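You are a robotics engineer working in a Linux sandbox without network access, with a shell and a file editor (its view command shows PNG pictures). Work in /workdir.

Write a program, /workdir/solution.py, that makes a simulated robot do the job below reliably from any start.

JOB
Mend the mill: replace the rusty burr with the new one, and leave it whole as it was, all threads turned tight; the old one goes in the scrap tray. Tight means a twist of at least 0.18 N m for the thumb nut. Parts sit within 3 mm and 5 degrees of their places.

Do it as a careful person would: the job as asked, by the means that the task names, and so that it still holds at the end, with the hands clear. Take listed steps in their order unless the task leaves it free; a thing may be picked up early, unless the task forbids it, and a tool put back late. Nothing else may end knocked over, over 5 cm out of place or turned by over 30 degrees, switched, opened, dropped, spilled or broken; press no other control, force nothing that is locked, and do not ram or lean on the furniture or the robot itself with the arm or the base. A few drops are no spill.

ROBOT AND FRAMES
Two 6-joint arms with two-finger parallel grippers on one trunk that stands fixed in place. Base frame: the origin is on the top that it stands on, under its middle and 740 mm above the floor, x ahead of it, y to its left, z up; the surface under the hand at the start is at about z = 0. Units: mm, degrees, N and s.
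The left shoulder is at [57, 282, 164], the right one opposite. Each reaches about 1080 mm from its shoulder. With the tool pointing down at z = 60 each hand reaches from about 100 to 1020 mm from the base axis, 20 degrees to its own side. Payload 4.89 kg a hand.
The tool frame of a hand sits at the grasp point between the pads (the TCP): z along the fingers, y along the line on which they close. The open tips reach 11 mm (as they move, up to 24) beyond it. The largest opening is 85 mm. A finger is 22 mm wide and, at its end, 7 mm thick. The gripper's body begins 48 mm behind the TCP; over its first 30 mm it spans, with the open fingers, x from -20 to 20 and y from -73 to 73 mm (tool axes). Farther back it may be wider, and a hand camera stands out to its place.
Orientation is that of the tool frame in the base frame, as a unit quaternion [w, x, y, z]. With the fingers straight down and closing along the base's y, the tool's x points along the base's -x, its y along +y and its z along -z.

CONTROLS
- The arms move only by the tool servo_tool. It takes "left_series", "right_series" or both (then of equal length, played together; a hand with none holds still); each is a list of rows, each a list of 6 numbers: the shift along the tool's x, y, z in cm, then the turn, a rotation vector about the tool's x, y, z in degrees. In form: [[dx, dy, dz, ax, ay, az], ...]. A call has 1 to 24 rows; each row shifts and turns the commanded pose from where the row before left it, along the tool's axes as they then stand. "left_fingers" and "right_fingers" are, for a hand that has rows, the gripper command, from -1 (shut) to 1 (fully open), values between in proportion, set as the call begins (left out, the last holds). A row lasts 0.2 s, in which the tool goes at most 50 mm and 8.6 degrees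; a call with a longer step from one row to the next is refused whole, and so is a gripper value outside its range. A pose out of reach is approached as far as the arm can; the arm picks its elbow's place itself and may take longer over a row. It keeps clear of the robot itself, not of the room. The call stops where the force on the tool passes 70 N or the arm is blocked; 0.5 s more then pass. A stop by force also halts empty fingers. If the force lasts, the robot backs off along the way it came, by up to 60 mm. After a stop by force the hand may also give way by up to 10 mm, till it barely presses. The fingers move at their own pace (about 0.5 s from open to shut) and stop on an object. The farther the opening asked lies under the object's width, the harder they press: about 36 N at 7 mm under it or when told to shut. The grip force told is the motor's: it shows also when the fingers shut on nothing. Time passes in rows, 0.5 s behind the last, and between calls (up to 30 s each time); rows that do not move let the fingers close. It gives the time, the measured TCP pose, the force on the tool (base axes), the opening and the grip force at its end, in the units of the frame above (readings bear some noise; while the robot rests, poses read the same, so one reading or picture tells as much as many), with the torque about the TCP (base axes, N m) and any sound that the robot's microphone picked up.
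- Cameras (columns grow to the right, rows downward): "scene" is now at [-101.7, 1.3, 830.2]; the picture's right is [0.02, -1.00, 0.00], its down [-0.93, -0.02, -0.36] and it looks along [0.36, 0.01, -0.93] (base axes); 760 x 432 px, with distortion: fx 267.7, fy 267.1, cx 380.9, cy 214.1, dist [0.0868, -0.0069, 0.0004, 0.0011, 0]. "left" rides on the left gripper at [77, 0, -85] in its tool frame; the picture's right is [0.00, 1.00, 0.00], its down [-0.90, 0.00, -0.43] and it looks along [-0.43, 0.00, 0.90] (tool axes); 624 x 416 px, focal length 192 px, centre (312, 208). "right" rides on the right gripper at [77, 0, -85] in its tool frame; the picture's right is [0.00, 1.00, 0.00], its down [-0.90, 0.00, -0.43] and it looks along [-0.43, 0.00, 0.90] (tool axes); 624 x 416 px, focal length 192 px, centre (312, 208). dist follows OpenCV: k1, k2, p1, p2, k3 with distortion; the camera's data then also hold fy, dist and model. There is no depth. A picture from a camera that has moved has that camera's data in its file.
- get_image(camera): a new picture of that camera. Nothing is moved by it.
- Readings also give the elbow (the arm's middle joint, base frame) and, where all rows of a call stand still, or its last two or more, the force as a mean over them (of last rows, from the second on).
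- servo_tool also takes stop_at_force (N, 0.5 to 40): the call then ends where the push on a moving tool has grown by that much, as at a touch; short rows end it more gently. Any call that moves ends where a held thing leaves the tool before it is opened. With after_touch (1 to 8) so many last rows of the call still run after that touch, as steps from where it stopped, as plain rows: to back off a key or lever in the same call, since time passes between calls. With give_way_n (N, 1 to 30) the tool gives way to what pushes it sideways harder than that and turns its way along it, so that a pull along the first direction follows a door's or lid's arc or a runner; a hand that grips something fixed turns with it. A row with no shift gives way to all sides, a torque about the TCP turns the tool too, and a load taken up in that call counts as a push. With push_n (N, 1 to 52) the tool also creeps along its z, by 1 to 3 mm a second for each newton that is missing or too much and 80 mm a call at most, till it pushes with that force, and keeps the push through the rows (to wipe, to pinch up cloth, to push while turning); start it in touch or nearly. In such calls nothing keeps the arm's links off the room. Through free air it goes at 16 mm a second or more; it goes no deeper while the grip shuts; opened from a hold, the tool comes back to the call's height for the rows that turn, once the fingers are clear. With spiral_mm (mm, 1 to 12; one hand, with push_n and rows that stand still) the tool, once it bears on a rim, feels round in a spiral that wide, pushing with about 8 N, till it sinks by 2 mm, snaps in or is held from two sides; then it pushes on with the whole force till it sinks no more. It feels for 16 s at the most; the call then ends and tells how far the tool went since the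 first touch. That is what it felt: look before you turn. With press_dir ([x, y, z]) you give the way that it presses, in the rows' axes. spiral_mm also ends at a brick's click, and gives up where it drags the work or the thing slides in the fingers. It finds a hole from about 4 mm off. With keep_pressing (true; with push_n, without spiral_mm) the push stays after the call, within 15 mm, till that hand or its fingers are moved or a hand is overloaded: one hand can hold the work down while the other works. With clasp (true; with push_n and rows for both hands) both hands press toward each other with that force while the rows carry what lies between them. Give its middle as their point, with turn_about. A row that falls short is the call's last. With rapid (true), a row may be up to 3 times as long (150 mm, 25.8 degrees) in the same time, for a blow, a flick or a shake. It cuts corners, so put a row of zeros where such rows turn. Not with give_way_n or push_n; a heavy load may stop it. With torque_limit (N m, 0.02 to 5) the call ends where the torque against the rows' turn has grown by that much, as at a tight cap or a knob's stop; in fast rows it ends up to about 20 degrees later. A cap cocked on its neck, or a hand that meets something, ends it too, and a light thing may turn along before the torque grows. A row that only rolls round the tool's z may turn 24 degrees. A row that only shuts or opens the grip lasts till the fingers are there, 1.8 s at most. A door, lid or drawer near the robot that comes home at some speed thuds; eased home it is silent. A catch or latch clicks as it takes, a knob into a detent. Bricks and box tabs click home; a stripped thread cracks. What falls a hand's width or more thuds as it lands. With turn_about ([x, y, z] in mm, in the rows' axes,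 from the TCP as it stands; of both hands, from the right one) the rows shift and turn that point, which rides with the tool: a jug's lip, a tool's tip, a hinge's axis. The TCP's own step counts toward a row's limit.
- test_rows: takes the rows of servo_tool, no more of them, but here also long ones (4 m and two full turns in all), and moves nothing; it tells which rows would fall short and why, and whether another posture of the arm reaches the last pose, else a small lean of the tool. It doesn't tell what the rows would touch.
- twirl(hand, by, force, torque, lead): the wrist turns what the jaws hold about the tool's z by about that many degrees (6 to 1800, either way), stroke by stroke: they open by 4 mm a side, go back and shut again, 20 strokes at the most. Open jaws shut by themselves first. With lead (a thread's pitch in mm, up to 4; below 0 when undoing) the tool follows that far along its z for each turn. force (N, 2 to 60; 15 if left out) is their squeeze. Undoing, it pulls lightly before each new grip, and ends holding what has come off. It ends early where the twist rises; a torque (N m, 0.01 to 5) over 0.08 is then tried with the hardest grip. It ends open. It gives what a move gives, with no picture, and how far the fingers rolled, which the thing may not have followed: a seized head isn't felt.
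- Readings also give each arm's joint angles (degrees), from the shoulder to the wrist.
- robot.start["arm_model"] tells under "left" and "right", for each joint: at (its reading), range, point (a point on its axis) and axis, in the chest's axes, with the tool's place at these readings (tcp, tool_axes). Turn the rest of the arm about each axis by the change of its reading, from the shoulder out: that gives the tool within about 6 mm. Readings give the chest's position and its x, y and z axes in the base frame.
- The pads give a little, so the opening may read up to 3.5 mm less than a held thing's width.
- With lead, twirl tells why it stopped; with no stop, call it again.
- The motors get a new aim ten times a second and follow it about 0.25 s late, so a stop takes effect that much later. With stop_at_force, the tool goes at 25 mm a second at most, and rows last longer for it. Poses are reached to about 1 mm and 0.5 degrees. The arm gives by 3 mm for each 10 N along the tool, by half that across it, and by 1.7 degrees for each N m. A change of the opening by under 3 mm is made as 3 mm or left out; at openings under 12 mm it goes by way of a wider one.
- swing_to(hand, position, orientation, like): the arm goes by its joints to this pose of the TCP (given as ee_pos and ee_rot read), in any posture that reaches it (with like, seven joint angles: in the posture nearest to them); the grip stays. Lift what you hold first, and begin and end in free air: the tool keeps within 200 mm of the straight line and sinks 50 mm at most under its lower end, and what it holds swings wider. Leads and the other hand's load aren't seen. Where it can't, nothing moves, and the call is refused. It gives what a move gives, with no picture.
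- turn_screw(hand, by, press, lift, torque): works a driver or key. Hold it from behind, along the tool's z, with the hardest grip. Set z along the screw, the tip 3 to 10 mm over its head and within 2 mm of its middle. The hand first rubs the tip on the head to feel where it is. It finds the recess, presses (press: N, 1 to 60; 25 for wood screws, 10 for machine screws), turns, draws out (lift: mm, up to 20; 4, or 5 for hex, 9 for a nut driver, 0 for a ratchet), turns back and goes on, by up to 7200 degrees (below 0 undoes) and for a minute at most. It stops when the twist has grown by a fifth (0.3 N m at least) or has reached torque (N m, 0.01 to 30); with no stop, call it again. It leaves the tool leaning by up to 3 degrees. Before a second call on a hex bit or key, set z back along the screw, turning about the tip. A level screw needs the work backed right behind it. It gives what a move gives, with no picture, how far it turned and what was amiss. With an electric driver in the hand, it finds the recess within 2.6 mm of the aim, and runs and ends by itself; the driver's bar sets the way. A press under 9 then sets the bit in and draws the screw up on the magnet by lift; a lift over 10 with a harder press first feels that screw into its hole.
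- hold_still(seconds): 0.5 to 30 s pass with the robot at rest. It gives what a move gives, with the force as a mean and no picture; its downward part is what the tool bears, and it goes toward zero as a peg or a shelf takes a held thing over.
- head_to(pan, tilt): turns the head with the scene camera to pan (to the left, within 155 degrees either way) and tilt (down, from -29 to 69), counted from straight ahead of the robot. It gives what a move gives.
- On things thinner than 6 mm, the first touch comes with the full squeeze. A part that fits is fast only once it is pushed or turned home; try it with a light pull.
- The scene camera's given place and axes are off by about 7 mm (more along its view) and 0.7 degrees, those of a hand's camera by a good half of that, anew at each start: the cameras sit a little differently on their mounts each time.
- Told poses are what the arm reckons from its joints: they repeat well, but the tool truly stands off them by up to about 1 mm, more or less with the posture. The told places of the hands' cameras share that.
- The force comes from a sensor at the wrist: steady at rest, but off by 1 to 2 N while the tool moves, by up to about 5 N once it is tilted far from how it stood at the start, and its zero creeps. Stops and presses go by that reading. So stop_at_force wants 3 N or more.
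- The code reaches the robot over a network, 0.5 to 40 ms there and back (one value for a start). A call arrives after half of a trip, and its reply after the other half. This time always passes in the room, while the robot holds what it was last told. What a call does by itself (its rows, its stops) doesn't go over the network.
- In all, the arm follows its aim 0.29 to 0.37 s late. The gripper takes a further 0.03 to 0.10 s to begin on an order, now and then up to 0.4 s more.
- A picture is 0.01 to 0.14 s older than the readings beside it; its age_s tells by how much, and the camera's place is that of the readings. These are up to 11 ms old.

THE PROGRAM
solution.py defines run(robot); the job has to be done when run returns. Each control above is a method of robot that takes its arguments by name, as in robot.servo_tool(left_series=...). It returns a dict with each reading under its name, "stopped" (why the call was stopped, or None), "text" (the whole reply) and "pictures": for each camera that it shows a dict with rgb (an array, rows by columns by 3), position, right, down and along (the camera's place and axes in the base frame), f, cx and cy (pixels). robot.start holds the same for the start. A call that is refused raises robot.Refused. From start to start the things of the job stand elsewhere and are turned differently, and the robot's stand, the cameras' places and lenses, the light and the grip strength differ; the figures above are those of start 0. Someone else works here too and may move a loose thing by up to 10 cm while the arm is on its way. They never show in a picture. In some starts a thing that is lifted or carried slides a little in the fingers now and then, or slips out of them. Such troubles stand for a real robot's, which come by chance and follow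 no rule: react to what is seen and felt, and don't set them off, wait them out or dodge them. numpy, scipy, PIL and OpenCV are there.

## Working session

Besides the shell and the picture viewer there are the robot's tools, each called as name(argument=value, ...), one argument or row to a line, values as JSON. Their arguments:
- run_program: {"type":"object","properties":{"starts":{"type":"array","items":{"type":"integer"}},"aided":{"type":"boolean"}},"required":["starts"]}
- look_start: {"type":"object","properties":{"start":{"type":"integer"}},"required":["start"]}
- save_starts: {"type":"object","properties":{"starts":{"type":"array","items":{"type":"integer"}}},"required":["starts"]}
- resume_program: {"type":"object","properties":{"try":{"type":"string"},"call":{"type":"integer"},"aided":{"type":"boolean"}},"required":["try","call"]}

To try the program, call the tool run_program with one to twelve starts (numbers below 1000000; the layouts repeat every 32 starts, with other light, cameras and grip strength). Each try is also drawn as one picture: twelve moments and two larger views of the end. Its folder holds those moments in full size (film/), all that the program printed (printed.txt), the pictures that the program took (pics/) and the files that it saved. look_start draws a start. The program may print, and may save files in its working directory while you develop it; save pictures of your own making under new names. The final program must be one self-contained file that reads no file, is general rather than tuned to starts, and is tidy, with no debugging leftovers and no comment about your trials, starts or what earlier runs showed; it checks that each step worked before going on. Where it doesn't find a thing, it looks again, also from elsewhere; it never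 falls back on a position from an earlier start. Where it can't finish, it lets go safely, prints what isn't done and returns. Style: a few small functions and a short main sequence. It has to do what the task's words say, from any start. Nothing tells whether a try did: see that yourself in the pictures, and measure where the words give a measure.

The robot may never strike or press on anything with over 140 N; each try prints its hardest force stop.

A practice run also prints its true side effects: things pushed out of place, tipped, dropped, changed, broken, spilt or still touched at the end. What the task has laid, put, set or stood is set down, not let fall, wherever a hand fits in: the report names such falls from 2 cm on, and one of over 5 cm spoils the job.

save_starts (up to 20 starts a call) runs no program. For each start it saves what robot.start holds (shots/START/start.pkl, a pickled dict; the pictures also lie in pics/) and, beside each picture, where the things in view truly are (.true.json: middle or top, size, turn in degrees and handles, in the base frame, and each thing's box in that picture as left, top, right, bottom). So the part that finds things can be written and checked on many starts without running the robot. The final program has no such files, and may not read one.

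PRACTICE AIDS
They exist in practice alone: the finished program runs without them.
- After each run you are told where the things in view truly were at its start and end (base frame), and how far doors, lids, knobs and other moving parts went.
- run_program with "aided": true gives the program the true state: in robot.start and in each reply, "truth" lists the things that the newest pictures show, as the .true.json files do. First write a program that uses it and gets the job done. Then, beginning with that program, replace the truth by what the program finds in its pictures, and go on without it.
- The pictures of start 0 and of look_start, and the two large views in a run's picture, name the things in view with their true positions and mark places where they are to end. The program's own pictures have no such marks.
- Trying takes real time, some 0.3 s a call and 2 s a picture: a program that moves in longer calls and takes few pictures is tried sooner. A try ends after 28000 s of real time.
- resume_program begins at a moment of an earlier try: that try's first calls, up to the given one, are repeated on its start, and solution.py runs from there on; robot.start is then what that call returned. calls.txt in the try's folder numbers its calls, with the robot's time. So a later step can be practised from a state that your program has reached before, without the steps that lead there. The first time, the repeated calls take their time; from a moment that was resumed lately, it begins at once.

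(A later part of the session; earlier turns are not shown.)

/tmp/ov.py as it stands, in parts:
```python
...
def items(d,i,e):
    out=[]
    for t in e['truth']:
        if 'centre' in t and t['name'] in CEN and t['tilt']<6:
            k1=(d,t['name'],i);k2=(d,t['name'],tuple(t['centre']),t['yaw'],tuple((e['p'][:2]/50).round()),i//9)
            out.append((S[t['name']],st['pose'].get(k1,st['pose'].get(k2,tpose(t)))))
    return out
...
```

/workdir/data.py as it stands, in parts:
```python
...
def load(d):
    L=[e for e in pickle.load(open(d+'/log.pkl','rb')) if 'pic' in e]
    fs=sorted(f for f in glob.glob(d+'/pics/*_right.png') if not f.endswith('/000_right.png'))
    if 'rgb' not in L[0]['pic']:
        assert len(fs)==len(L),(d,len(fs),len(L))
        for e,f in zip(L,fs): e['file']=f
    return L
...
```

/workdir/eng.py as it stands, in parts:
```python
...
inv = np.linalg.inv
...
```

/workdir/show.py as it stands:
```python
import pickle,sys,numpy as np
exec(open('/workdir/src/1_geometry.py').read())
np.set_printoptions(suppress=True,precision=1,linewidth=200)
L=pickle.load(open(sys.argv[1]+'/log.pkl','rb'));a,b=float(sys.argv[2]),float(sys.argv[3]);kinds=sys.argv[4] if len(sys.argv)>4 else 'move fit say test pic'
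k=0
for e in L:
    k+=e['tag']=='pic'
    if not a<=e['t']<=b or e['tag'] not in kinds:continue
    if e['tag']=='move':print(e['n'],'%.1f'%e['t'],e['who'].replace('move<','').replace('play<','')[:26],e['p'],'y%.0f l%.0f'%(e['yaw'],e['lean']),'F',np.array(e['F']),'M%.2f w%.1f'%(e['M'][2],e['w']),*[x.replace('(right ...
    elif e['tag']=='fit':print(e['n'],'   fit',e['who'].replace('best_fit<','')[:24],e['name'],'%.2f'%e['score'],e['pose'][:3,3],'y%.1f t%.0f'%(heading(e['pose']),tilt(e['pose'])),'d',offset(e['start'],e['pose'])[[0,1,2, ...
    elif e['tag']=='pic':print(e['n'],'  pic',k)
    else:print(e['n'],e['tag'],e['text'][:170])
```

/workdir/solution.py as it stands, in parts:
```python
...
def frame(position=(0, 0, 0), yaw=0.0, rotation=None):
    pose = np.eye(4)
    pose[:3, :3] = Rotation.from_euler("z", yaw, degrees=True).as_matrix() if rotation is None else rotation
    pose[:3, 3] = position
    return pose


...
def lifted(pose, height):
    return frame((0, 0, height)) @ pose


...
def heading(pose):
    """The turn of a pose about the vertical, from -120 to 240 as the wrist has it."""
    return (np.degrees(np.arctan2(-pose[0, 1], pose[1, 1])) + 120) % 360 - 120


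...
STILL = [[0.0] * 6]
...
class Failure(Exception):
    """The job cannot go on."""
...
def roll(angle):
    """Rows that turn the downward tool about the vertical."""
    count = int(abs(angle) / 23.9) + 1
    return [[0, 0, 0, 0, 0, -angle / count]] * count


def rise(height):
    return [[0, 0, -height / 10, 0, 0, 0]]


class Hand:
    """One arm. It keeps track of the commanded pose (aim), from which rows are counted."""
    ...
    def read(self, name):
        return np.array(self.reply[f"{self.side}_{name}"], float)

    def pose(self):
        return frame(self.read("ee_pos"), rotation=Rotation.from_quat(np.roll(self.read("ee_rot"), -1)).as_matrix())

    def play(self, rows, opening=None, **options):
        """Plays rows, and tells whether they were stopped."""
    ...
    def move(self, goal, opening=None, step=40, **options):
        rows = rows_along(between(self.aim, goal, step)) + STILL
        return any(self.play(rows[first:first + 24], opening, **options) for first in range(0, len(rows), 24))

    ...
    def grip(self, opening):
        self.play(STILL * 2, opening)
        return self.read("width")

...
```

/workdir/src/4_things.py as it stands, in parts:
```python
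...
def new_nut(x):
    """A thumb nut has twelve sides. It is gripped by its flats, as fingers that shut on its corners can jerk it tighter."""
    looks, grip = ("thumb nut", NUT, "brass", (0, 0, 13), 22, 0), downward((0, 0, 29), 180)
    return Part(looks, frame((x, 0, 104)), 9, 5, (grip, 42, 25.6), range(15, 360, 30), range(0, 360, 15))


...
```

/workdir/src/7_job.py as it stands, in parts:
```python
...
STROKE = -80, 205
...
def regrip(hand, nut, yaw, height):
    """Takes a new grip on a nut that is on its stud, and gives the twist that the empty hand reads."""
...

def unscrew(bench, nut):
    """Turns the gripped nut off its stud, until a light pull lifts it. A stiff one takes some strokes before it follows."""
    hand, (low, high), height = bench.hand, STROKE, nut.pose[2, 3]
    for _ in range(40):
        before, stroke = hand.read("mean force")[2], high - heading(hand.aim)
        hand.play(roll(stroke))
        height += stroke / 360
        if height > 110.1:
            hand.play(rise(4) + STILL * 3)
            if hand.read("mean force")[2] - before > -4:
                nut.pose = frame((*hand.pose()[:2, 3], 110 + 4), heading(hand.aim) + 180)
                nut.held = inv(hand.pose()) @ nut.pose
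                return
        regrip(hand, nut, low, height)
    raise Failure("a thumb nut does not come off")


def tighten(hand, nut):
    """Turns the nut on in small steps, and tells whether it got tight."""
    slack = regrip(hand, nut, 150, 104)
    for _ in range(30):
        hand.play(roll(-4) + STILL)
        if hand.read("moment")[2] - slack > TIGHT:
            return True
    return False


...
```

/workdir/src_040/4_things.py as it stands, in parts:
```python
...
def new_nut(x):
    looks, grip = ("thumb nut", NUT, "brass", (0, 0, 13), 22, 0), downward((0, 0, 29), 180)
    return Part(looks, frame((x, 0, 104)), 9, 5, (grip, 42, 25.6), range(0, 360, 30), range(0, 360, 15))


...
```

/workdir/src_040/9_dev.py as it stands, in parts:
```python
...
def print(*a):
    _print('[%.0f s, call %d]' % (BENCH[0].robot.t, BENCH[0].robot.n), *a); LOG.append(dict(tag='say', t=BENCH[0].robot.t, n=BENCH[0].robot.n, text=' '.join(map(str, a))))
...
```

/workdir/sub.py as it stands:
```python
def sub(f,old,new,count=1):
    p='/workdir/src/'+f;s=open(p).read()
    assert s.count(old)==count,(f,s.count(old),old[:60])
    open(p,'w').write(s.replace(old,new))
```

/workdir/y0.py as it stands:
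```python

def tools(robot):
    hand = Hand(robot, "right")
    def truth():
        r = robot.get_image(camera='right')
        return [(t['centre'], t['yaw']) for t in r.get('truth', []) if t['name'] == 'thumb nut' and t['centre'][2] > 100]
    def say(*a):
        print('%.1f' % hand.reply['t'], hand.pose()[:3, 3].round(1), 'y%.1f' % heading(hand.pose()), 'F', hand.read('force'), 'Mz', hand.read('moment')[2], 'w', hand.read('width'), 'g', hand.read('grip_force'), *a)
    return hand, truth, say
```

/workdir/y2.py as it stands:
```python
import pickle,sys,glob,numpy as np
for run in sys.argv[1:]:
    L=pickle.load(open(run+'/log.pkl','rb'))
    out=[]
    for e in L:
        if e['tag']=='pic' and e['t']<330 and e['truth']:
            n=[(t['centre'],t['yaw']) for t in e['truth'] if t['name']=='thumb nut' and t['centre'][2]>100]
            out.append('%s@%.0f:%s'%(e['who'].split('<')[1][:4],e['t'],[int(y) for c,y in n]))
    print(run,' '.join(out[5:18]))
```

```bash
cd /workdir && python3 show.py runs/052_start211 100 375 move | cut -c1-130 | grep -v -E "regrip<unscrew|w3[56]\." | head -75; python3 y2.py runs/052_start211
```

```text
45 101.0 set_down [263.5  59.5  25.5] y-0 l1 F [-0.3 -1.   2.4] M0.01 w23.2 stopped in row 7 : the force on the tool changed by as
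46 102.3 grip<release [263.5  59.5  25.4] y-0 l1 F [-0.4 -0.8  1.6] M0.02 w42.4
47 104.0 release [263.2  59.2  70.3] y-0 l1 F [-0.1 -1.  -1. ] M0.00 w42.4
49 106.3 arrive [262.9  58.7 192.8] y-0 l1 F [ 0.9 -0.4  0.2] M0.00 w42.4
50 109.4 arrive [162.8 139.6 193. ] y90 l0 F [ 0.2 -1.1  0.7] M0.02 w42.4
52 111.2 take [163.9 140.  171.5] y89 l0 F [-0.4  0.7  0.6] M0.02 w42.4
53 113.6 take [164.3 140.5 133. ] y89 l0 F [ 0.4 -0.4  0.6] M0.01 w42.4
54 114.9 grip<take [163.6 140.5 133.2] y89 l1 F [-3.3 -1.1  2. ] M-0.04 w25.2
56 117.2 unscrew<fetch [164.3 138.8 132.6] y205 l0 F [ 0.  -3.2  0. ] M-0.11 w25.2
59 123.3 grip<regrip [163.6 140.4 133.1] y-80 l0 F [-2.3 -0.5  1.2] M0.02 w26.0
60 126.4 unscrew<fetch [164.3 138.8 132.5] y205 l0 F [-0.6 -5.   0.2] M-0.09 w25.2
63 132.8 grip<regrip [163.8 139.8 134.3] y-80 l0 F [-3.4 -1.2  1.3] M0.04 w26.0
64 135.9 unscrew<fetch [164.  138.7 132.6] y205 l0 F [ 1.5 -5.  -0.3] M-0.06 w25.2
67 142.3 grip<regrip [163.8 140.  134.9] y-80 l0 F [-3.7 -1.3  1.8] M0.02 w26.0
68 145.4 unscrew<fetch [164.2 138.7 134.5] y205 l0 F [ 0.1 -4.3 -0.2] M-0.04 w25.6
71 151.8 grip<regrip [163.6 139.9 135.7] y-80 l0 F [-2.9 -2.1  2. ] M0.00 w26.0
72 154.9 unscrew<fetch [164.4 138.7 135.5] y205 l0 F [-1.1 -3.3  0.9] M-0.03 w25.6
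75 160.9 grip<regrip [163.9 139.9 136.4] y-80 l0 F [-2.   0.1  0.3] M-0.02 w26.0
76 164.0 unscrew<fetch [164.3 138.6 135.8] y205 l0 F [ 0.7 -4.   0.8] M-0.04 w25.6
79 170.0 grip<regrip [163.6 140.  137.4] y-80 l0 F [-1.5 -0.5 -0.1] M-0.04 w26.0
80 173.3 unscrew<fetch [164.6 139.  137. ] y205 l0 F [ 1.7 -2.9  1.1] M0.01 w25.6
83 179.3 grip<regrip [163.6 140.2 138.1] y-80 l1 F [-2.7 -0.7  0.3] M-0.03 w26.0
84 182.5 unscrew<fetch [164.8 138.7 137.6] y205 l0 F [ 0.6 -3.5  0. ] M-0.07 w25.6
87 188.5 grip<regrip [163.7 140.  138.8] y-80 l0 F [-2.4  0.6  0.4] M-0.02 w26.0
88 191.6 unscrew<fetch [164.5 138.6 138.6] y205 l0 F [ 0.5 -3.7  0. ] M-0.11 w25.6
89 193.0 unscrew<fetch [164.5 138.6 138.6] y205 l0 F [ 1.9 -2.2 -9.4] M0.07 w25.6
92 199.9 grip<regrip [163.6 139.7 143.4] y-80 l1 F [-3.  -0.3  0.9] M0.02 w26.0
93 202.9 unscrew<fetch [164.5 138.7 142.7] y205 l0 F [ 0.3 -3.1  0.6] M-0.11 w25.6
94 204.4 unscrew<fetch [164.5 138.7 142.7] y205 l0 F [ 1.8 -1.8 -6.5] M0.01 w25.6
97 211.0 grip<regrip [163.5 139.6 143.1] y-80 l1 F [-3.  -0.9  1.2] M0.01 w25.6
98 214.1 unscrew<fetch [164.7 138.8 143.1] y205 l0 F [ 0.4 -3.7  1. ] M-0.10 w25.6
99 215.6 unscrew<fetch [164.7 138.7 143.1] y205 l0 F [ 2.1 -1.4 -7.9] M0.04 w25.6
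102 222.0 grip<regrip [163.8 139.9 143.4] y-80 l1 F [-2.5 -0.9  1.6] M0.01 w25.6
103 225.1 unscrew<fetch [164.3 138.5 143. ] y205 l0 F [ 0.7 -3.8 -0.1] M-0.12 w25.6
104 226.6 unscrew<fetch [164.4 138.6 143. ] y205 l0 F [ 0.9 -5.5 -6.9] M-0.04 w25.6
107 233.0 grip<regrip [163.8 139.8 143.8] y-80 l0 F [-2.3 -0.4 -0.4] M0.01 w25.6
108 236.1 unscrew<fetch [164.2 138.5 143.1] y205 l0 F [ 0.9 -2.6  0.8] M-0.12 w25.6
109 237.5 unscrew<fetch [164.3 138.5 143.1] y205 l0 F [ 0.7 -4.3 -6.7] M-0.02 w25.6
112 244.0 grip<regrip [163.7 140.  142.8] y-80 l1 F [-3.   0.7  1.1] M0.03 w25.6
113 247.0 unscrew<fetch [164.4 138.4 142.7] y205 l0 F [ 1.3 -6.1  0.6] M-0.12 w25.6
114 248.5 unscrew<fetch [164.5 138.4 142.7] y205 l0 F [ 0.7 -4.4 -7.1] M-0.05 w25.6
117 254.9 grip<regrip [163.5 139.8 143.6] y-80 l1 F [-2.6 -0.5  0.7] M0.03 w25.6
118 258.1 unscrew<fetch [164.5 138.6 143.3] y205 l0 F [ 2.3 -7.3  0.9] M-0.07 w25.6
119 259.6 unscrew<fetch [164.5 138.6 143.3] y205 l0 F [ 3.6 -4.7 -8.4] M-0.02 w25.6
122 266.0 grip<regrip [163.8 140.  143.5] y-80 l1 F [-2.6  0.   1.1] M0.02 w25.6
123 269.2 unscrew<fetch [164.3 138.3 142.7] y205 l0 F [ 0.5 -7.2  0.7] M-0.12 w25.6
124 270.6 unscrew<fetch [164.4 138.4 142.8] y205 l1 F [ 0.9 -6.2 -5.7] M-0.09 w25.6
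127 277.1 grip<regrip [163.7 139.9 143.6] y-80 l0 F [-2.  -0.5  0.2] M0.03 w25.6
128 280.1 unscrew<fetch [163.3 137.9 143.6] y205 l1 F [ -4.1 -10.8   2.3] M-0.03 w25.2
129 281.6 unscrew<fetch [163.4 137.9 143.6] y205 l1 F [-2.9 -7.6 -6.9] M-0.02 w25.2
132 288.0 grip<regrip [163.8 140.  142.8] y-80 l1 F [-2.5  0.3  1.1] M0.03 w26.0
133 291.1 unscrew<fetch [165.2 138.9 143.3] y205 l1 F [ 0.4 -5.1  1.3] M-0.01 w26.0
134 292.6 unscrew<fetch [165.2 138.9 143.3] y205 l1 F [ 1.5 -4.4 -5.6] M0.00 w26.0
137 299.0 grip<regrip [163.8 140.2 139.2] y-80 l1 F [-2.3 -0.6  1.4] M0.01 w25.2
138 302.1 unscrew<fetch [165.7 139.1 140. ] y205 l0 F [ 3.9 -3.1  3.4] M-0.01 w25.2
139 303.5 unscrew<fetch [165.6 139.1 140.1] y205 l0 F [ 5.3 -2.3 -6.1] M0.00 w25.2
142 310.0 grip<regrip [163.5 140.1 139.2] y-80 l0 F [-2.   0.4  0.7] M0.02 w26.0
143 313.0 unscrew<fetch [165.5 138.8 139.9] y205 l0 F [ 2.8 -2.8  3.1] M-0.02 w26.0
144 314.5 unscrew<fetch [165.5 138.8 139.9] y205 l1 F [ 4.4 -2.2 -6. ] M0.00 w26.0
147 320.9 grip<regrip [163.5 140.2 139.2] y-80 l0 F [-3.5  0.1  0.9] M0.00 w25.2
148 324.0 unscrew<fetch [165.4 138.9 140.1] y205 l0 F [ 3.1 -2.6  3.7] M-0.01 w25.2
149 325.5 unscrew<fetch [165.3 138.9 140.2] y205 l0 F [ 4.5 -1.6 -5.7] M-0.02 w25.2
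152 331.9 grip<regrip [163.7 140.3 139. ] y-80 l1 F [-2.   0.3  0.5] M0.01 w26.0
153 335.0 unscrew<fetch [165.4 138.9 139.5] y205 l0 F [ 3.1 -2.3  0.9] M-0.01 w26.0
154 336.4 unscrew<fetch [165.4 138.9 139.6] y205 l0 F [ 4.4 -0.8 -8.3] M0.01 w26.0
157 343.3 grip<regrip [163.7 139.9 143.4] y-80 l0 F [-2.2  0.1  1.5] M0.01 w25.6
158 346.3 unscrew<fetch [165.  138.7 144. ] y205 l0 F [ 0.6 -6.8  4. ] M-0.02 w25.2
159 347.8 unscrew<fetch [165.  138.7 144.1] y205 l0 F [ 2.3 -5.  -5.3] M-0.03 w25.2
162 354.2 grip<regrip [163.6 140.2 139.2] y-80 l1 F [-1.5 -1.1  0.9] M0.01 w26.0
163 357.3 unscrew<fetch [165.4 138.7 139.4] y205 l0 F [ 1.8 -4.1  3.8] M-0.02 w25.6
164 358.8 unscrew<fetch [165.4 138.7 139.5] y205 l0 F [ 2.8 -2.9 -5.6] M-0.02 w25.6
167 365.2 grip<regrip [163.8 140.2 142.2] y-80 l1 F [-2.2 -0.8  0.6] M-0.02 w25.6
168 368.3 unscrew<fetch [165.2 139.2 142.7] y205 l0 F [ 4.3 -3.   0.9] M0.00 w25.2
169 369.7 unscrew<fetch [165.1 139.2 145.4] y205 l0 F [ 2.7 -1.6 -1.1] M0.01 w25.2
170 371.4 lift_off [164.8 140.4 160.5] y205 l0 F [-0.1  0.8 -0.2] M0.00 w25.2
runs/052_start211 meas@31:[-106, -106] find@37:[-106, -106] find@40:[-106, -106] meas@47:[-106, -106] meas@50:[-106, -106] meas@54:[-106, -106] meas@59:[-106, -106] appr@83:[-106, -106] take@89:[-106, -106] set_@104:[-106, -106] appr@109:[-106, -106] take@115:[-106, -106]
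```

```bash
cd /workdir && cat > y3.py <<'EOF'
import pickle,glob,collections,numpy as np
hist=collections.Counter()
for f in sorted(glob.glob('runs/*/log.pkl')):
    try: L=pickle.load(open(f,'rb'))
    except Exception: continue
    if not isinstance(L,list): continue
    cur=None
    for e in L:
        if not isinstance(e,dict) or e.get('tag')!='move' or 'who' not in e: continue
        w=e['who'].replace('play<','').replace('move<','')
        if w.startswith('unscrew'):
            if cur is None: cur=[]
            if not any('mean force' in x for x in e['ex']) : cur.append(e)
        elif cur is not None and 'regrip' not in w:
            ys=[round(x['M'][2],2) for x in cur]
            hist[len(cur)]+=1
            if min(ys[:2])<-0.07 or len(cur)>11: print(f[5:-8],len(cur),ys[:12])
            cur=None
print(sorted(hist.items()))
EOF
python3 y3.py
python3 - <<'EOF'
import glob,re
for d in sorted(glob.glob('/workdir/runs/0[34][1678]_start*')):
    import os
    if os.path.exists(d+'/log.pkl'): continue
    T=[(float(l.split()[1]),l.split()[3]) for l in open(d+'/calls.txt') if l[0].isdigit()]
    runs=[];n=0
    for t,k in T:
        if k=='servo_tool': n+=1
        else:
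            if n>20: runs.append(n)
            n=0
    print(d[-12:],runs,end=' | ')
EOF
```

```text
027_start10 2 [-0.14, 0.02]
031_start37 2 [-0.16, -0.03]
038_start181 2 [-0.2, 0.0]
052_start211 42 [-0.11, -0.09, -0.06, -0.04, -0.03, -0.04, 0.01, -0.07, -0.11, 0.07, -0.11, 0.01]
[(1, 1381), (2, 121), (9, 106), (10, 7), (42, 1)]
036_start100 [34, 34, 42, 41] | 036_start101 [34, 34, 41, 44] | 036_start102 [34, 34, 45, 41] | 036_start103 [34, 34, 45, 48] | 036_start104 [34, 34, 40, 41] | 036_start105 [34, 34, 43, 41] | 036_start106 [34, 34, 42, 41] | 036_start107 [34, 34, 44, 44] | 036_start108 [34, 34, 40, 40] | 036_start109 [34, 34, 49, 47] | 036_start110 [34, 34, 44, 43] | 036_start111 [34, 34, 42, 42] | 037_start112 [34, 34, 44, 40] | 037_start113 [34, 34, 46, 41] | 037_start114 [34, 34, 42, 42] | 037_start115 [34, 34, 49, 41] | 037_start116 [34, 34, 43, 42] | 037_start117 [34, 34, 44, 42] | 037_start118 [34, 34, 41, 41] | 037_start119 [34, 34, 49, 45] | 037_start120 [34, 34, 41, 42] | 037_start121 [34, 34, 41, 41] | 037_start122 [34, 34, 45, 47] | 037_start123 [34, 34, 42, 41] | 041_start202 [34, 34, 42, 41] | 041_start203 [34, 34, 46, 42] | 041_start204 [34, 34, 42, 42] | 041_start205 [34, 34, 46, 46] | 041_start206 [34, 34, 41, 43] | 041_start207 [34, 34, 41, 42] | 041_start208 [34] | 041_start209 [34, 34, 41, 47] | 041_start210 [34, 34, 43, 40] | 041_start211 [34, 34, 41, 42] | 041_start212 [34, 34, 42, 43] | 041_start213 [34, 34, 45, 41] | 046_start208 [34] | 047_start208 [34] | 048_start208 [34] | 
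```

```bash
cd /workdir && cat > y3.py <<'EOF'
import pickle,glob,collections,numpy as np
hist=collections.Counter()
for f in sorted(glob.glob('runs/*/log.pkl')):
    try: L=pickle.load(open(f,'rb'))
    except Exception: continue
    if not isinstance(L,list): continue
    cur=[]
    for e in L:
        if not isinstance(e,dict) or e.get('tag')!='move' or 'who' not in e: continue
        w=e['who']
        if 'unscrew' in w.split('<')[:2] and 'regrip' not in w: cur.append(e)
        if 'lift_off' in w and cur:
            ys=[round(x['M'][2],2) for x in cur]
            hist[len(cur)]+=1
            if min(ys)<-0.07 or len(cur)>11: print(f[5:-8],len(cur),ys[:12])
            cur=[]
print(sorted(hist.items()))
EOF
python3 y3.py
```

```text
020_start0 17 [-0.02, 0.02, -0.02, -0.02, -0.01, -0.04, -0.01, -0.05, -0.02, -0.04, 0.0, -0.06]
020_start0 17 [0.0, -0.03, -0.02, -0.01, -0.01, -0.05, -0.01, -0.04, -0.02, -0.03, -0.01, -0.01]
020_start3 17 [0.01, -0.04, 0.01, -0.02, 0.01, -0.02, 0.0, -0.02, 0.0, -0.01, -0.01, -0.02]
020_start3 17 [0.0, -0.03, 0.02, -0.02, 0.0, -0.01, 0.0, -0.05, 0.01, -0.03, 0.0, -0.02]
023_start0 17 [0.01, -0.04, -0.02, -0.05, -0.01, -0.05, -0.01, -0.02, -0.03, -0.04, -0.01, -0.06]
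023_start0 17 [-0.01, -0.04, -0.02, -0.03, -0.01, -0.02, -0.03, -0.04, -0.02, -0.03, -0.01, -0.03]
023_start1 17 [0.01, -0.02, 0.0, -0.03, 0.0, -0.01, 0.0, -0.02, 0.0, -0.02, 0.0, -0.03]
023_start1 17 [0.01, -0.04, 0.0, -0.04, 0.0, -0.02, 0.0, -0.04, -0.01, -0.03, 0.0, -0.04]
023_start11 17 [-0.01, -0.03, -0.01, -0.02, -0.01, -0.03, 0.0, -0.03, -0.01, -0.02, -0.02, -0.02]
023_start11 17 [-0.01, -0.05, 0.0, -0.03, -0.02, -0.05, -0.01, -0.04, 0.0, -0.03, 0.0, -0.03]
023_start2 17 [0.02, -0.02, 0.01, -0.03, 0.0, -0.03, 0.0, -0.03, 0.0, -0.02, 0.0, -0.03]
023_start2 17 [0.01, -0.02, -0.02, -0.04, 0.0, -0.05, -0.01, -0.02, -0.02, -0.02, -0.01, -0.04]
023_start3 17 [0.01, -0.02, 0.01, -0.02, 0.01, -0.03, 0.02, -0.02, 0.0, -0.03, -0.01, -0.03]
023_start3 17 [0.01, -0.04, 0.02, -0.01, -0.01, -0.03, 0.0, -0.01, 0.02, -0.01, 0.0, -0.02]
023_start4 17 [0.0, -0.03, 0.0, -0.03, 0.0, -0.02, 0.0, -0.03, 0.0, -0.02, 0.0, -0.02]
023_start4 17 [0.01, -0.02, 0.0, -0.02, 0.01, -0.03, 0.01, -0.01, 0.01, -0.02, 0.02, -0.01]
023_start5 17 [0.01, -0.02, 0.01, -0.03, 0.01, -0.02, 0.01, -0.03, 0.0, -0.03, -0.02, -0.04]
023_start6 17 [0.01, 0.0, -0.01, -0.01, 0.0, 0.01, 0.0, -0.03, 0.01, -0.02, 0.01, -0.01]
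023_start6 17 [0.02, -0.03, 0.0, -0.03, -0.02, -0.02, 0.0, -0.01, 0.02, -0.05, 0.01, -0.05]
023_start7 17 [0.0, -0.01, -0.01, -0.02, -0.01, -0.03, 0.0, -0.03, 0.01, -0.03, -0.01, -0.02]
023_start7 17 [0.0, -0.02, 0.0, -0.01, 0.0, -0.02, 0.02, -0.02, 0.0, -0.01, -0.01, -0.02]
023_start7 17 [0.03, 0.01, 0.02, 0.01, 0.02, 0.02, 0.03, 0.0, 0.02, 0.0, 0.02, 0.01]
023_start8 17 [0.0, 0.0, 0.0, -0.01, 0.02, 0.0, 0.02, -0.02, 0.02, 0.02, 0.02, 0.03]
023_start8 17 [0.04, 0.03, 0.05, 0.01, 0.02, 0.01, 0.02, 0.02, 0.03, 0.02, 0.02, -0.01]
023_start9 17 [0.01, -0.03, -0.01, -0.01, 0.0, -0.01, 0.0, -0.02, 0.0, -0.02, 0.0, -0.02]
023_start9 17 [0.01, -0.02, 0.01, -0.01, 0.0, -0.02, -0.01, -0.02, -0.01, -0.03, 0.0, -0.03]
025_start10 17 [0.02, -0.02, 0.0, -0.02, 0.0, -0.02, 0.01, -0.02, 0.0, -0.02, 0.02, -0.03]
025_start10 17 [0.01, -0.01, 0.0, -0.02, 0.03, -0.04, 0.0, -0.01, -0.01, -0.01, 0.01, -0.02]
025_start12 17 [0.02, -0.01, 0.0, -0.02, 0.03, -0.01, 0.01, -0.01, 0.02, 0.01, 0.0, -0.02]
025_start12 17 [0.03, -0.02, 0.02, -0.01, 0.01, -0.01, 0.02, 0.0, 0.0, -0.02, 0.01, -0.02]
025_start13 17 [0.02, -0.03, 0.02, -0.02, 0.01, -0.02, 0.01, -0.03, 0.01, -0.03, 0.01, -0.03]
025_start13 17 [0.02, -0.01, 0.02, -0.02, 0.0, -0.01, 0.02, -0.02, 0.01, -0.02, 0.01, -0.03]
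025_start14 17 [-0.01, -0.02, -0.01, -0.03, -0.01, -0.03, 0.0, -0.02, 0.0, -0.03, -0.01, -0.03]
025_start14 17 [0.01, -0.03, 0.0, -0.03, 0.0, -0.02, 0.0, -0.04, 0.0, -0.04, -0.01, -0.02]
025_start15 17 [0.0, -0.02, 0.01, -0.03, 0.0, -0.03, 0.0, -0.02, 0.0, -0.03, 0.0, -0.03]
025_start15 17 [0.01, -0.03, 0.01, -0.03, 0.0, -0.03, 0.0, -0.03, -0.01, -0.03, 0.0, -0.03]
025_start16 17 [0.0, -0.02, 0.01, -0.02, -0.01, -0.02, -0.01, -0.01, -0.01, -0.02, 0.0, -0.02]
025_start17 17 [0.02, -0.02, 0.0, -0.02, 0.0, -0.03, -0.01, -0.02, -0.01, -0.02, 0.0, -0.03]
025_start17 17 [0.01, -0.03, -0.01, -0.02, 0.0, -0.03, 0.0, -0.02, 0.0, -0.02, 0.0, -0.02]
025_start18 17 [0.01, -0.02, 0.01, -0.06, 0.0, -0.03, -0.01, -0.05, 0.01, -0.02, -0.01, -0.05]
025_start18 17 [0.0, -0.02, 0.01, -0.03, -0.02, -0.02, 0.0, -0.01, 0.0, -0.02, -0.02, -0.03]
025_start19 17 [0.0, -0.03, 0.0, 0.0, -0.01, -0.01, 0.0, -0.02, 0.0, -0.03, 0.01, -0.01]
025_start19 17 [0.0, 0.0, 0.0, 0.0, 0.01, -0.03, 0.02, -0.03, 0.0, -0.04, 0.0, -0.01]
025_start20 17 [0.0, 0.0, 0.0, -0.03, 0.0, -0.03, 0.01, -0.01, 0.02, -0.02, 0.01, -0.01]
025_start20 17 [0.03, 0.0, 0.03, 0.0, 0.0, -0.01, 0.01, -0.01, 0.0, -0.02, 0.01, -0.01]
025_start5 17 [0.01, -0.02, 0.0, -0.02, 0.0, -0.04, 0.02, -0.02, -0.01, -0.05, -0.01, -0.03]
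025_start5 17 [0.0, -0.04, 0.0, -0.03, -0.02, -0.04, 0.0, -0.04, -0.02, -0.02, 0.0, -0.04]
025_start9 17 [0.01, -0.03, 0.01, -0.03, 0.0, -0.02, 0.0, -0.03, 0.01, -0.02, 0.01, -0.03]
025_start9 17 [0.0, -0.01, 0.0, -0.04, 0.01, -0.03, 0.0, -0.03, 0.01, -0.02, 0.0, -0.02]
027_start10 17 [0.02, -0.02, 0.0, 0.0, 0.01, -0.01, 0.01, -0.02, 0.0, 0.0, 0.01, -0.01]
027_start10 3 [0.02, -0.14, 0.02]
027_start10 17 [0.01, -0.02, 0.02, -0.02, 0.01, -0.02, 0.01, -0.03, 0.0, -0.02, 0.02, -0.02]
027_start12 17 [0.04, -0.02, 0.02, 0.0, 0.03, -0.01, 0.02, 0.01, -0.01, 0.0, 0.01, 0.01]
027_start12 17 [0.01, -0.01, 0.02, -0.01, 0.02, -0.03, 0.01, -0.01, 0.02, -0.03, 0.0, -0.01]
027_start16 17 [0.0, -0.03, 0.0, -0.03, -0.01, -0.03, -0.01, -0.02, 0.01, -0.01, -0.01, -0.03]
027_start16 17 [-0.02, -0.03, -0.02, -0.03, -0.01, -0.04, -0.01, -0.03, -0.01, -0.04, -0.01, -0.03]
027_start21 17 [0.01, -0.04, 0.0, -0.04, -0.02, -0.03, 0.01, -0.04, 0.02, -0.03, -0.01, 0.0]
027_start21 17 [0.01, -0.02, 0.0, -0.04, 0.01, -0.02, 0.0, -0.02, -0.02, -0.02, 0.0, -0.03]
027_start22 17 [0.02, -0.02, 0.01, -0.02, 0.0, -0.02, 0.0, -0.03, -0.01, -0.02, -0.01, -0.03]
027_start22 17 [0.0, -0.03, 0.01, -0.02, -0.02, -0.03, -0.01, -0.04, 0.0, -0.01, -0.01, -0.02]
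027_start24 17 [0.02, -0.03, 0.0, -0.04, 0.01, 0.0, 0.01, -0.02, 0.01, -0.03, 0.02, -0.03]
027_start24 17 [0.03, 0.0, 0.01, -0.03, 0.03, -0.02, 0.01, -0.01, 0.01, -0.01, 0.01, -0.03]
027_start25 17 [0.0, -0.04, -0.01, -0.03, -0.01, -0.04, -0.01, -0.03, -0.01, -0.05, -0.02, -0.03]
027_start25 17 [0.0, -0.04, -0.02, -0.04, 0.0, -0.04, -0.01, -0.04, -0.03, -0.05, -0.01, -0.03]
027_start26 17 [0.0, -0.05, -0.03, -0.03, -0.03, -0.03, -0.01, -0.02, -0.03, -0.04, -0.01, 0.0]
027_start26 17 [0.02, -0.02, -0.02, -0.03, -0.01, -0.02, -0.03, -0.04, 0.0, -0.04, 0.0, -0.06]
027_start27 17 [0.0, -0.02, -0.01, -0.04, -0.01, -0.02, -0.01, -0.03, -0.01, -0.02, 0.01, -0.04]
027_start27 17 [0.0, -0.02, 0.0, -0.02, 0.0, -0.03, -0.01, -0.03, -0.01, -0.02, 0.01, -0.03]
027_start29 17 [-0.02, -0.04, -0.01, -0.04, -0.01, -0.02, -0.01, -0.02, 0.0, -0.03, -0.02, -0.04]
027_start29 17 [-0.01, -0.02, -0.02, -0.05, -0.01, -0.04, -0.02, -0.04, -0.01, -0.04, -0.02, -0.04]
027_start30 17 [0.0, -0.04, -0.01, -0.02, -0.01, -0.03, 0.0, -0.04, -0.01, -0.03, -0.01, -0.02]
027_start30 17 [-0.01, -0.04, -0.03, -0.05, -0.03, -0.03, -0.01, -0.03, -0.01, -0.04, -0.02, -0.05]
027_start31 17 [-0.02, -0.02, 0.01, -0.02, -0.03, -0.03, -0.03, -0.03, -0.01, -0.01, -0.02, -0.03]
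027_start31 17 [0.0, -0.03, 0.0, -0.03, 0.01, -0.05, 0.0, -0.02, 0.01, -0.03, -0.02, -0.03]
031_start37 2 [-0.16, -0.03]
038_start181 2 [-0.2, 0.0]
052_start211 42 [-0.11, -0.09, -0.06, -0.04, -0.03, -0.04, 0.01, -0.07, -0.11, 0.07, -0.11, 0.01]
[(2, 2), (3, 1), (6, 1), (9, 107), (10, 7), (17, 73), (42, 1)]
```

```bash
cd /workdir && cat > y1.py <<'EOF'
def run(robot):
    hand, truth, say = tools(robot)
    hand.grip(0); say(truth())
    out = []
    for k in range(16):
        hand.play(roll(1.5) + STILL); out.append(float(hand.read('moment')[2]))
    print(out); say(truth())
EOF
cat src/[1-8]_*.py y0.py y1.py > solution.py; sed -n 50,58p runs/052_start211/calls.txt
```

```text
50 109.4 s servo_tool
51 109.4 s get_image
52 111.2 s servo_tool
53 113.6 s servo_tool
54 114.9 s servo_tool
55 114.9 s get_image
56 117.2 s servo_tool
57 118.5 s servo_tool
58 122.0 s servo_tool
```

resume_program(
  try="052_start211",
  call=53,
  aided=true,
)

```text
start 211: the program ran to its end; ended at 133 s after 19 calls; force stops 0; side effects: mill nut1 is still touched; picture: runs/053_start211/film.png
truly, at the start (base frame, mm): mill body middle [181.0, 202.0, 58.0], turned -106.0 degrees; new burr middle [190.0, -38.0, 31.0], turned -84.0 degrees; cone shaft middle [181.0, 202.0, 113.0], turned -106.0 degrees; red hopper middle [181.0, 202.0, 121.0], turned -106.0 degrees; mill crank middle [171.0, 165.0, 164.0], turned -106.0 degrees; thumb nut middle [199.0, 266.0, 114.0], turned -106.0 degrees; thumb nut middle [164.0, 139.0, 114.0], turned -106.0 degrees; rusty burr middle [181.0, 202.0, 89.0], turned -106.0 degrees; scrap tray top [239.0, 403.0, 4.0], turned -78.0 degrees; leaflet middle [424.0, 178.0, 133.0], turned -93.0 degrees; scrap tray middle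 [239.0, 403.0, 14.0], turned -78.0 degrees
truly, at the end (base frame, mm): mill body middle [181.0, 202.0, 58.0], turned -105.0 degrees; new burr middle [190.0, -38.0, 31.0], turned -84.0 degrees; cone shaft middle [181.0, 202.0, 113.0], turned -105.0 degrees; red hopper middle [181.0, 202.0, 121.0], turned -105.0 degrees; mill crank middle [225.0, 60.0, 18.0], turned 180.0 degrees; thumb nut middle [199.0, 266.0, 114.0], turned -105.0 degrees; thumb nut middle [164.0, 139.0, 114.0], turned -132.0 degrees; rusty burr middle [181.0, 202.0, 89.0], turned -105.0 degrees; scrap tray top [239.0, 403.0, 4.0], turned -78.0 degrees; maple block middle [190.0, -38.0, 10.0], turned -84.0 degrees; leaflet middle [424.0, 178.0, 133.0], turned -93.0 degrees; scrap tray middle [239.0, 403.0, 14.0], turned -78.0 degrees
114.9 [163.6 140.5 133.1] y89.2 F [-3.1 -1.5  2.1] Mz -0.06 w 25.2 g 35.9 [([199.0, 266.0, 114.0], -106.0), ([163.0, 139.0, 114.0], -106.0)]
[-0.18, -0.24, -0.31, -0.35, -0.36, -0.27, -0.32, -0.32, -0.29, -0.31, -0.24, -0.26, -0.23, -0.23, -0.19, -0.17]
133.0 [163.2 140.3 132.6] y113.0 F [-2.3 -0.7 -3.6] Mz -0.17 w 25.6 g 34.8 [([199.0, 266.0, 114.0], -105.0), ([164.0, 139.0, 114.0], -132.0)]
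```

```bash
cd /workdir && cat > y1.py <<'EOF'
def run(robot):
    hand, truth, say = tools(robot)
    hand.grip(0); say(truth()[1:])
    for k in range(12):
        hand.play(roll(2) + STILL); say(truth()[1:])
    hand.grip(36); say(truth()[1:])
    for k in range(3):
        hand.play(roll(7) + STILL)
        hand.grip(0); say(truth()[1:])
        hand.play(roll(6) + STILL); say(truth()[1:])
        hand.grip(36); say(truth()[1:])
EOF
cat src/[1-8]_*.py y0.py y1.py > solution.py
```

```text
(no output)
```

resume_program(
  try="052_start211",
  call=53,
  aided=true,
)

```text
start 211: the program ran to its end; ended at 145 s after 49 calls; force stops 0; side effects: none; picture: runs/054_start211/film.png
truly, at the start (base frame, mm): mill body middle [181.0, 202.0, 58.0], turned -106.0 degrees; new burr middle [190.0, -38.0, 31.0], turned -84.0 degrees; cone shaft middle [181.0, 202.0, 113.0], turned -106.0 degrees; red hopper middle [181.0, 202.0, 121.0], turned -106.0 degrees; mill crank middle [171.0, 165.0, 164.0], turned -106.0 degrees; thumb nut middle [199.0, 266.0, 114.0], turned -106.0 degrees; thumb nut middle [164.0, 139.0, 114.0], turned -106.0 degrees; rusty burr middle [181.0, 202.0, 89.0], turned -106.0 degrees; scrap tray top [239.0, 403.0, 4.0], turned -78.0 degrees; leaflet middle [424.0, 178.0, 133.0], turned -93.0 degrees; scrap tray middle [239.0, 403.0, 14.0], turned -78.0 degrees
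truly, at the end (base frame, mm): mill body middle [181.0, 202.0, 58.0], turned -106.0 degrees; new burr middle [190.0, -38.0, 31.0], turned -84.0 degrees; cone shaft middle [181.0, 202.0, 113.0], turned -106.0 degrees; red hopper middle [181.0, 202.0, 121.0], turned -106.0 degrees; mill crank middle [225.0, 60.0, 18.0], turned 180.0 degrees; thumb nut middle [199.0, 266.0, 114.0], turned -106.0 degrees; thumb nut middle [163.0, 139.0, 114.0], turned -64.0 degrees; rusty burr middle [181.0, 202.0, 89.0], turned -106.0 degrees; scrap tray top [239.0, 403.0, 4.0], turned -78.0 degrees; maple block middle [190.0, -38.0, 10.0], turned -84.0 degrees; leaflet middle [424.0, 178.0, 133.0], turned -93.0 degrees; scrap tray middle [239.0, 403.0, 14.0], turned -78.0 degrees; short divider middle [540.0, 5.0, 607.0], turned 0.0 degrees; foil burrito middle [555.0, 470.0, 602.0], turned 0.0 degrees
114.9 [163.6 140.5 133.1] y89.2 F [-3.1 -1.5  2.1] Mz -0.06 w 25.2 g 35.9 [([163.0, 139.0, 114.0], -106.0)]
116.0 [163.6 140.5 133.1] y90.8 F [-2.   3.1  0.6] Mz -0.04 w 25.2 g 35.8 [([163.0, 139.0, 114.0], -104.0)]
117.1 [163.5 140.4 133.1] y92.9 F [-1.6  3.1  0.7] Mz 0.0 w 25.2 g 35.5 [([163.0, 139.0, 114.0], -102.0)]
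118.2 [163.5 140.4 133.1] y94.9 F [-2.8  3.4  0.1] Mz 0.0 w 25.2 g 35.7 [([163.0, 139.0, 114.0], -100.0)]
119.3 [163.4 140.4 133.1] y97.0 F [-4.8  2.2  0.2] Mz -0.01 w 25.2 g 36.3 [([163.0, 139.0, 114.0], -98.0)]
120.4 [163.4 140.4 133.1] y99.0 F [-4.5  2.   0.4] Mz -0.02 w 25.2 g 35.8 [([163.0, 139.0, 114.0], -96.0)]
121.5 [163.3 140.4 133.1] y101.0 F [-5.3  1.5  0.3] Mz -0.01 w 25.2 g 36.3 [([163.0, 139.0, 114.0], -93.0)]
122.6 [163.3 140.3 133.1] y103.0 F [-5.   1.4 -0.1] Mz -0.01 w 25.2 g 35.6 [([163.0, 139.0, 114.0], -91.0)]
123.7 [163.2 140.3 133.1] y105.0 F [-4.6  1.   0.4] Mz -0.01 w 25.2 g 35.6 [([163.0, 139.0, 114.0], -89.0)]
124.8 [163.1 140.2 133.1] y107.0 F [-3.9  1.7  0.3] Mz -0.01 w 25.2 g 35.8 [([163.0, 139.0, 114.0], -87.0)]
125.9 [163.1 140.2 133.1] y109.1 F [-4.4  2.   0.7] Mz -0.02 w 25.2 g 36.2 [([163.0, 139.0, 114.0], -85.0)]
127.0 [163.1 140.2 133.1] y111.1 F [-5.7  1.6  1.1] Mz -0.02 w 25.2 g 35.6 [([163.0, 139.0, 114.0], -83.0)]
128.1 [162.9 140.  133.6] y113.2 F [-5.2  1.3  0.9] Mz -0.03 w 25.2 g 35.7 [([163.0, 139.0, 114.0], -81.0)]
129.8 [162.9 140.  133.5] y113.2 F [-0.6 -0.6  0.9] Mz 0.0 w 36.4 g 0.1 [([163.0, 139.0, 114.0], -81.0)]
132.1 [163.4 139.5 133.1] y120.0 F [-3.3 -1.2  1.2] Mz 0.01 w 25.6 g 35.6 [([163.0, 139.0, 114.0], -81.0)]
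133.2 [163.4 139.5 133.1] y126.0 F [-3.3 -2.3  0.7] Mz -0.02 w 25.6 g 35.6 [([163.0, 139.0, 114.0], -75.0)]
134.5 [164.1 139.9 133.1] y126.0 F [ 0.  -1.   0.1] Mz 0.0 w 36.4 g 0.1 [([163.0, 139.0, 114.0], -75.0)]
136.9 [163.3 139.2 133.2] y133.1 F [-1.9 -2.6  0.3] Mz 0.0 w 26.0 g 35.8 [([163.0, 139.0, 114.0], -75.0)]
137.9 [163.3 139.2 133.2] y138.9 F [-1.5 -6.2  1.6] Mz -0.01 w 26.0 g 35.7 [([163.0, 139.0, 114.0], -69.0)]
139.7 [163.2 139.2 133.2] y138.9 F [ 0.6 -1.2  0.6] Mz 0.01 w 35.6 g 0.0 [([163.0, 139.0, 114.0], -69.0)]
142.0 [163.1 139.1 133.1] y146.3 F [-2.9 -4.8  1.1] Mz 0.03 w 25.6 g 35.2 [([163.0, 139.0, 114.0], -69.0)]
143.1 [163.1 139.  133. ] y152.1 F [-3.4 -6.   1.5] Mz -0.03 w 25.6 g 36.2 [([163.0, 139.0, 114.0], -64.0)]
144.8 [163.1 139.  133. ] y152.1 F [0.5 0.3 0. ] Mz 0.0 w 36.4 g 0.0 [([163.0, 139.0, 114.0], -64.0)]
```

```bash
cd /workdir && cut -c1-140 runs/054_start211/printed.txt
```

```text
114.9 [163.6 140.5 133.1] y89.2 F [-3.1 -1.5  2.1] Mz -0.06 w 25.2 g 35.9 [([163.0, 139.0, 114.0], -106.0)]
116.0 [163.6 140.5 133.1] y90.8 F [-2.   3.1  0.6] Mz -0.04 w 25.2 g 35.8 [([163.0, 139.0, 114.0], -104.0)]
117.1 [163.5 140.4 133.1] y92.9 F [-1.6  3.1  0.7] Mz 0.0 w 25.2 g 35.5 [([163.0, 139.0, 114.0], -102.0)]
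118.2 [163.5 140.4 133.1] y94.9 F [-2.8  3.4  0.1] Mz 0.0 w 25.2 g 35.7 [([163.0, 139.0, 114.0], -100.0)]
119.3 [163.4 140.4 133.1] y97.0 F [-4.8  2.2  0.2] Mz -0.01 w 25.2 g 36.3 [([163.0, 139.0, 114.0], -98.0)]
120.4 [163.4 140.4 133.1] y99.0 F [-4.5  2.   0.4] Mz -0.02 w 25.2 g 35.8 [([163.0, 139.0, 114.0], -96.0)]
121.5 [163.3 140.4 133.1] y101.0 F [-5.3  1.5  0.3] Mz -0.01 w 25.2 g 36.3 [([163.0, 139.0, 114.0], -93.0)]
122.6 [163.3 140.3 133.1] y103.0 F [-5.   1.4 -0.1] Mz -0.01 w 25.2 g 35.6 [([163.0, 139.0, 114.0], -91.0)]
123.7 [163.2 140.3 133.1] y105.0 F [-4.6  1.   0.4] Mz -0.01 w 25.2 g 35.6 [([163.0, 139.0, 114.0], -89.0)]
124.8 [163.1 140.2 133.1] y107.0 F [-3.9  1.7  0.3] Mz -0.01 w 25.2 g 35.8 [([163.0, 139.0, 114.0], -87.0)]
125.9 [163.1 140.2 133.1] y109.1 F [-4.4  2.   0.7] Mz -0.02 w 25.2 g 36.2 [([163.0, 139.0, 114.0], -85.0)]
127.0 [163.1 140.2 133.1] y111.1 F [-5.7  1.6  1.1] Mz -0.02 w 25.2 g 35.6 [([163.0, 139.0, 114.0], -83.0)]
128.1 [162.9 140.  133.6] y113.2 F [-5.2  1.3  0.9] Mz -0.03 w 25.2 g 35.7 [([163.0, 139.0, 114.0], -81.0)]
129.8 [162.9 140.  133.5] y113.2 F [-0.6 -0.6  0.9] Mz 0.0 w 36.4 g 0.1 [([163.0, 139.0, 114.0], -81.0)]
132.1 [163.4 139.5 133.1] y120.0 F [-3.3 -1.2  1.2] Mz 0.01 w 25.6 g 35.6 [([163.0, 139.0, 114.0], -81.0)]
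133.2 [163.4 139.5 133.1] y126.0 F [-3.3 -2.3  0.7] Mz -0.02 w 25.6 g 35.6 [([163.0, 139.0, 114.0], -75.0)]
134.5 [164.1 139.9 133.1] y126.0 F [ 0.  -1.   0.1] Mz 0.0 w 36.4 g 0.1 [([163.0, 139.0, 114.0], -75.0)]
136.9 [163.3 139.2 133.2] y133.1 F [-1.9 -2.6  0.3] Mz 0.0 w 26.0 g 35.8 [([163.0, 139.0, 114.0], -75.0)]
137.9 [163.3 139.2 133.2] y138.9 F [-1.5 -6.2  1.6] Mz -0.01 w 26.0 g 35.7 [([163.0, 139.0, 114.0], -69.0)]
139.7 [163.2 139.2 133.2] y138.9 F [ 0.6 -1.2  0.6] Mz 0.01 w 35.6 g 0.0 [([163.0, 139.0, 114.0], -69.0)]
142.0 [163.1 139.1 133.1] y146.3 F [-2.9 -4.8  1.1] Mz 0.03 w 25.6 g 35.2 [([163.0, 139.0, 114.0], -69.0)]
143.1 [163.1 139.  133. ] y152.1 F [-3.4 -6.   1.5] Mz -0.03 w 25.6 g 36.2 [([163.0, 139.0, 114.0], -64.0)]
144.8 [163.1 139.  133. ] y152.1 F [0.5 0.3 0. ] Mz 0.0 w 36.4 g 0.0 [([163.0, 139.0, 114.0], -64.0)]
```

```bash
cd /workdir && python3 - <<'EOF'
from sub import sub
sub('4_things.py', '''    """A thumb nut has twelve sides. It is gripped by its flats, as fingers that shut on its corners can jerk it tighter."""
''', '')
sub('4_things.py', "(grip, 42, 25.6), range(15, 360, 30)", "(grip, 42, 25.6), range(0, 360, 30)")
s = open('src/7_job.py').read()
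a, b = s.index('def unscrew(bench, nut):'), s.index('def tighten(hand, nut):')
new = '''def unscrew(bench, nut):
    """Turns the gripped nut off its stud, until a light pull lifts it. A stiff one takes many strokes before it follows."""
    hand, (low, high), height = bench.hand, STROKE, nut.pose[2, 3]
    for _ in range(100):
        regrip(hand, nut, low, height)
        before, height = hand.read("mean force")[2], height + (high - low) / 360
        hand.play(roll(high - low))
        if height > 110.1:
            pulled = lifted(hand.aim, 4)
            hand.play(rise(4) + STILL * 3)
            if hand.read("mean force")[2] - before > -4:
                nut.pose = frame((*hand.pose()[:2, 3], 110 + 4), heading(hand.aim) + 180)
                nut.held = inv(hand.pose()) @ nut.pose
                return
            hand.aim = pulled
    raise Failure("a thumb nut does not come off")


'''
open('src/7_job.py', 'w').write(s[:a] + new + s[b:])
EOF
diff -r src_040 src | grep -c '^[<>]'; diff src_040/4_things.py src/4_things.py
cat > y1.py <<'EOF'
def run(robot):
    hand, truth, say = tools(robot)
    nut = new_nut(66); nut.pose = frame((*hand.pose()[:2, 3], 104), -109)
    class B: pass
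    bench = B(); bench.hand = hand
    say(truth())
    out = []
    _play = Hand.play
    def play(self, rows, opening=None, **o):
        r = _play(self, rows, opening, **o)
        if len(rows) == 12: out.append('z%.0f M%.2f' % (self.pose()[2, 3], self.read('moment')[2]))
        if len(rows) == 4: out.append('F%.1f;' % self.read('mean force')[2])
        return r
    Hand.play = play
    unscrew(bench, nut); say(truth())
    print(*out)
    hand.move(lifted(hand.aim, 15), step=5, stop_at_force=20); say(truth())
EOF
cat src/[1-8]_*.py y0.py y1.py > solution.py
```

```text
59
```

resume_program(
  try="052_start211",
  call=56,
  aided=true,
)

```text
start 211: the program ran to its end; ended at 372 s after 117 calls; force stops 0; side effects: mill nut1 is still touched; picture: runs/055_start211/film.png
truly, at the start (base frame, mm): mill body middle [181.0, 202.0, 58.0], turned -106.0 degrees; new burr middle [190.0, -38.0, 31.0], turned -84.0 degrees; cone shaft middle [181.0, 202.0, 113.0], turned -106.0 degrees; red hopper middle [181.0, 202.0, 121.0], turned -106.0 degrees; mill crank middle [171.0, 165.0, 164.0], turned -106.0 degrees; thumb nut middle [199.0, 266.0, 114.0], turned -106.0 degrees; thumb nut middle [164.0, 139.0, 114.0], turned -106.0 degrees; rusty burr middle [181.0, 202.0, 89.0], turned -106.0 degrees; scrap tray top [239.0, 403.0, 4.0], turned -78.0 degrees; leaflet middle [424.0, 178.0, 133.0], turned -93.0 degrees; scrap tray middle [239.0, 403.0, 14.0], turned -78.0 degrees
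truly, at the end (base frame, mm): mill body middle [181.0, 201.0, 58.0], turned -105.0 degrees; new burr middle [190.0, -38.0, 31.0], turned -84.0 degrees; cone shaft middle [181.0, 202.0, 113.0], turned -106.0 degrees; red hopper middle [181.0, 201.0, 121.0], turned -105.0 degrees; mill crank middle [225.0, 60.0, 18.0], turned 180.0 degrees; thumb nut middle [199.0, 265.0, 114.0], turned -105.0 degrees; thumb nut middle [162.0, 139.0, 139.0], turned 142.0 degrees; rusty burr middle [181.0, 201.0, 89.0], turned -105.0 degrees; scrap tray top [239.0, 403.0, 4.0], turned -78.0 degrees; maple block middle [190.0, -38.0, 10.0], turned -84.0 degrees; leaflet middle [424.0, 178.0, 133.0], turned -93.0 degrees; scrap tray middle [239.0, 403.0, 14.0], turned -78.0 degrees; short divider middle [540.0, 5.0, 607.0], turned 0.0 degrees; foil burrito middle [555.0, 470.0, 602.0], turned 0.0 degrees
117.2 [164.4 139.  132.6] y204.7 F [ 0.  -3.2  0. ] Mz -0.11 w 25.2 g 35.6 [([199.0, 266.0, 114.0], -105.0), ([164.0, 139.0, 114.0], -137.0)]
370.2 [164.5 139.8 147.5] y204.7 F [ 0.5 -0.7  0.3] Mz 0.0 w 26.0 g 35.6 [([199.0, 265.0, 114.0], -105.0), ([163.0, 139.0, 124.0], 142.0)]
z133 M-0.09 z133 M-0.07 z134 M-0.07 z136 M-0.04 z136 M-0.04 z137 M-0.01 z138 M-0.04 z139 M-0.04 F-7.5; z143 M-0.12 F-7.3; z143 M-0.11 F-8.3; z143 M-0.12 F-6.8; z143 M-0.14 F-6.8; z143 M-0.13 F-7.8; z143 M-0.12 F-6.2; z143 M-0.15 F-6.3; z144 M-0.03 F-7.3; z140 M-0.01 F-4.5; z140 M0.00 F-5.0; z140 M-0.02 F-6.0; z140 M-0.01 F-5.8; z140 M0.00 F-5.6; z140 M0.00 F-7.7; z139 M-0.02 F-7.9; z143 M0.02 F-0.2;
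371.9 [164.6 139.9 162.3] y204.7 F [-0.3  0.8  0.1] Mz 0.0 w 26.0 g 36.0 [([199.0, 265.0, 114.0], -105.0), ([162.0, 139.0, 139.0], 142.0)]
```

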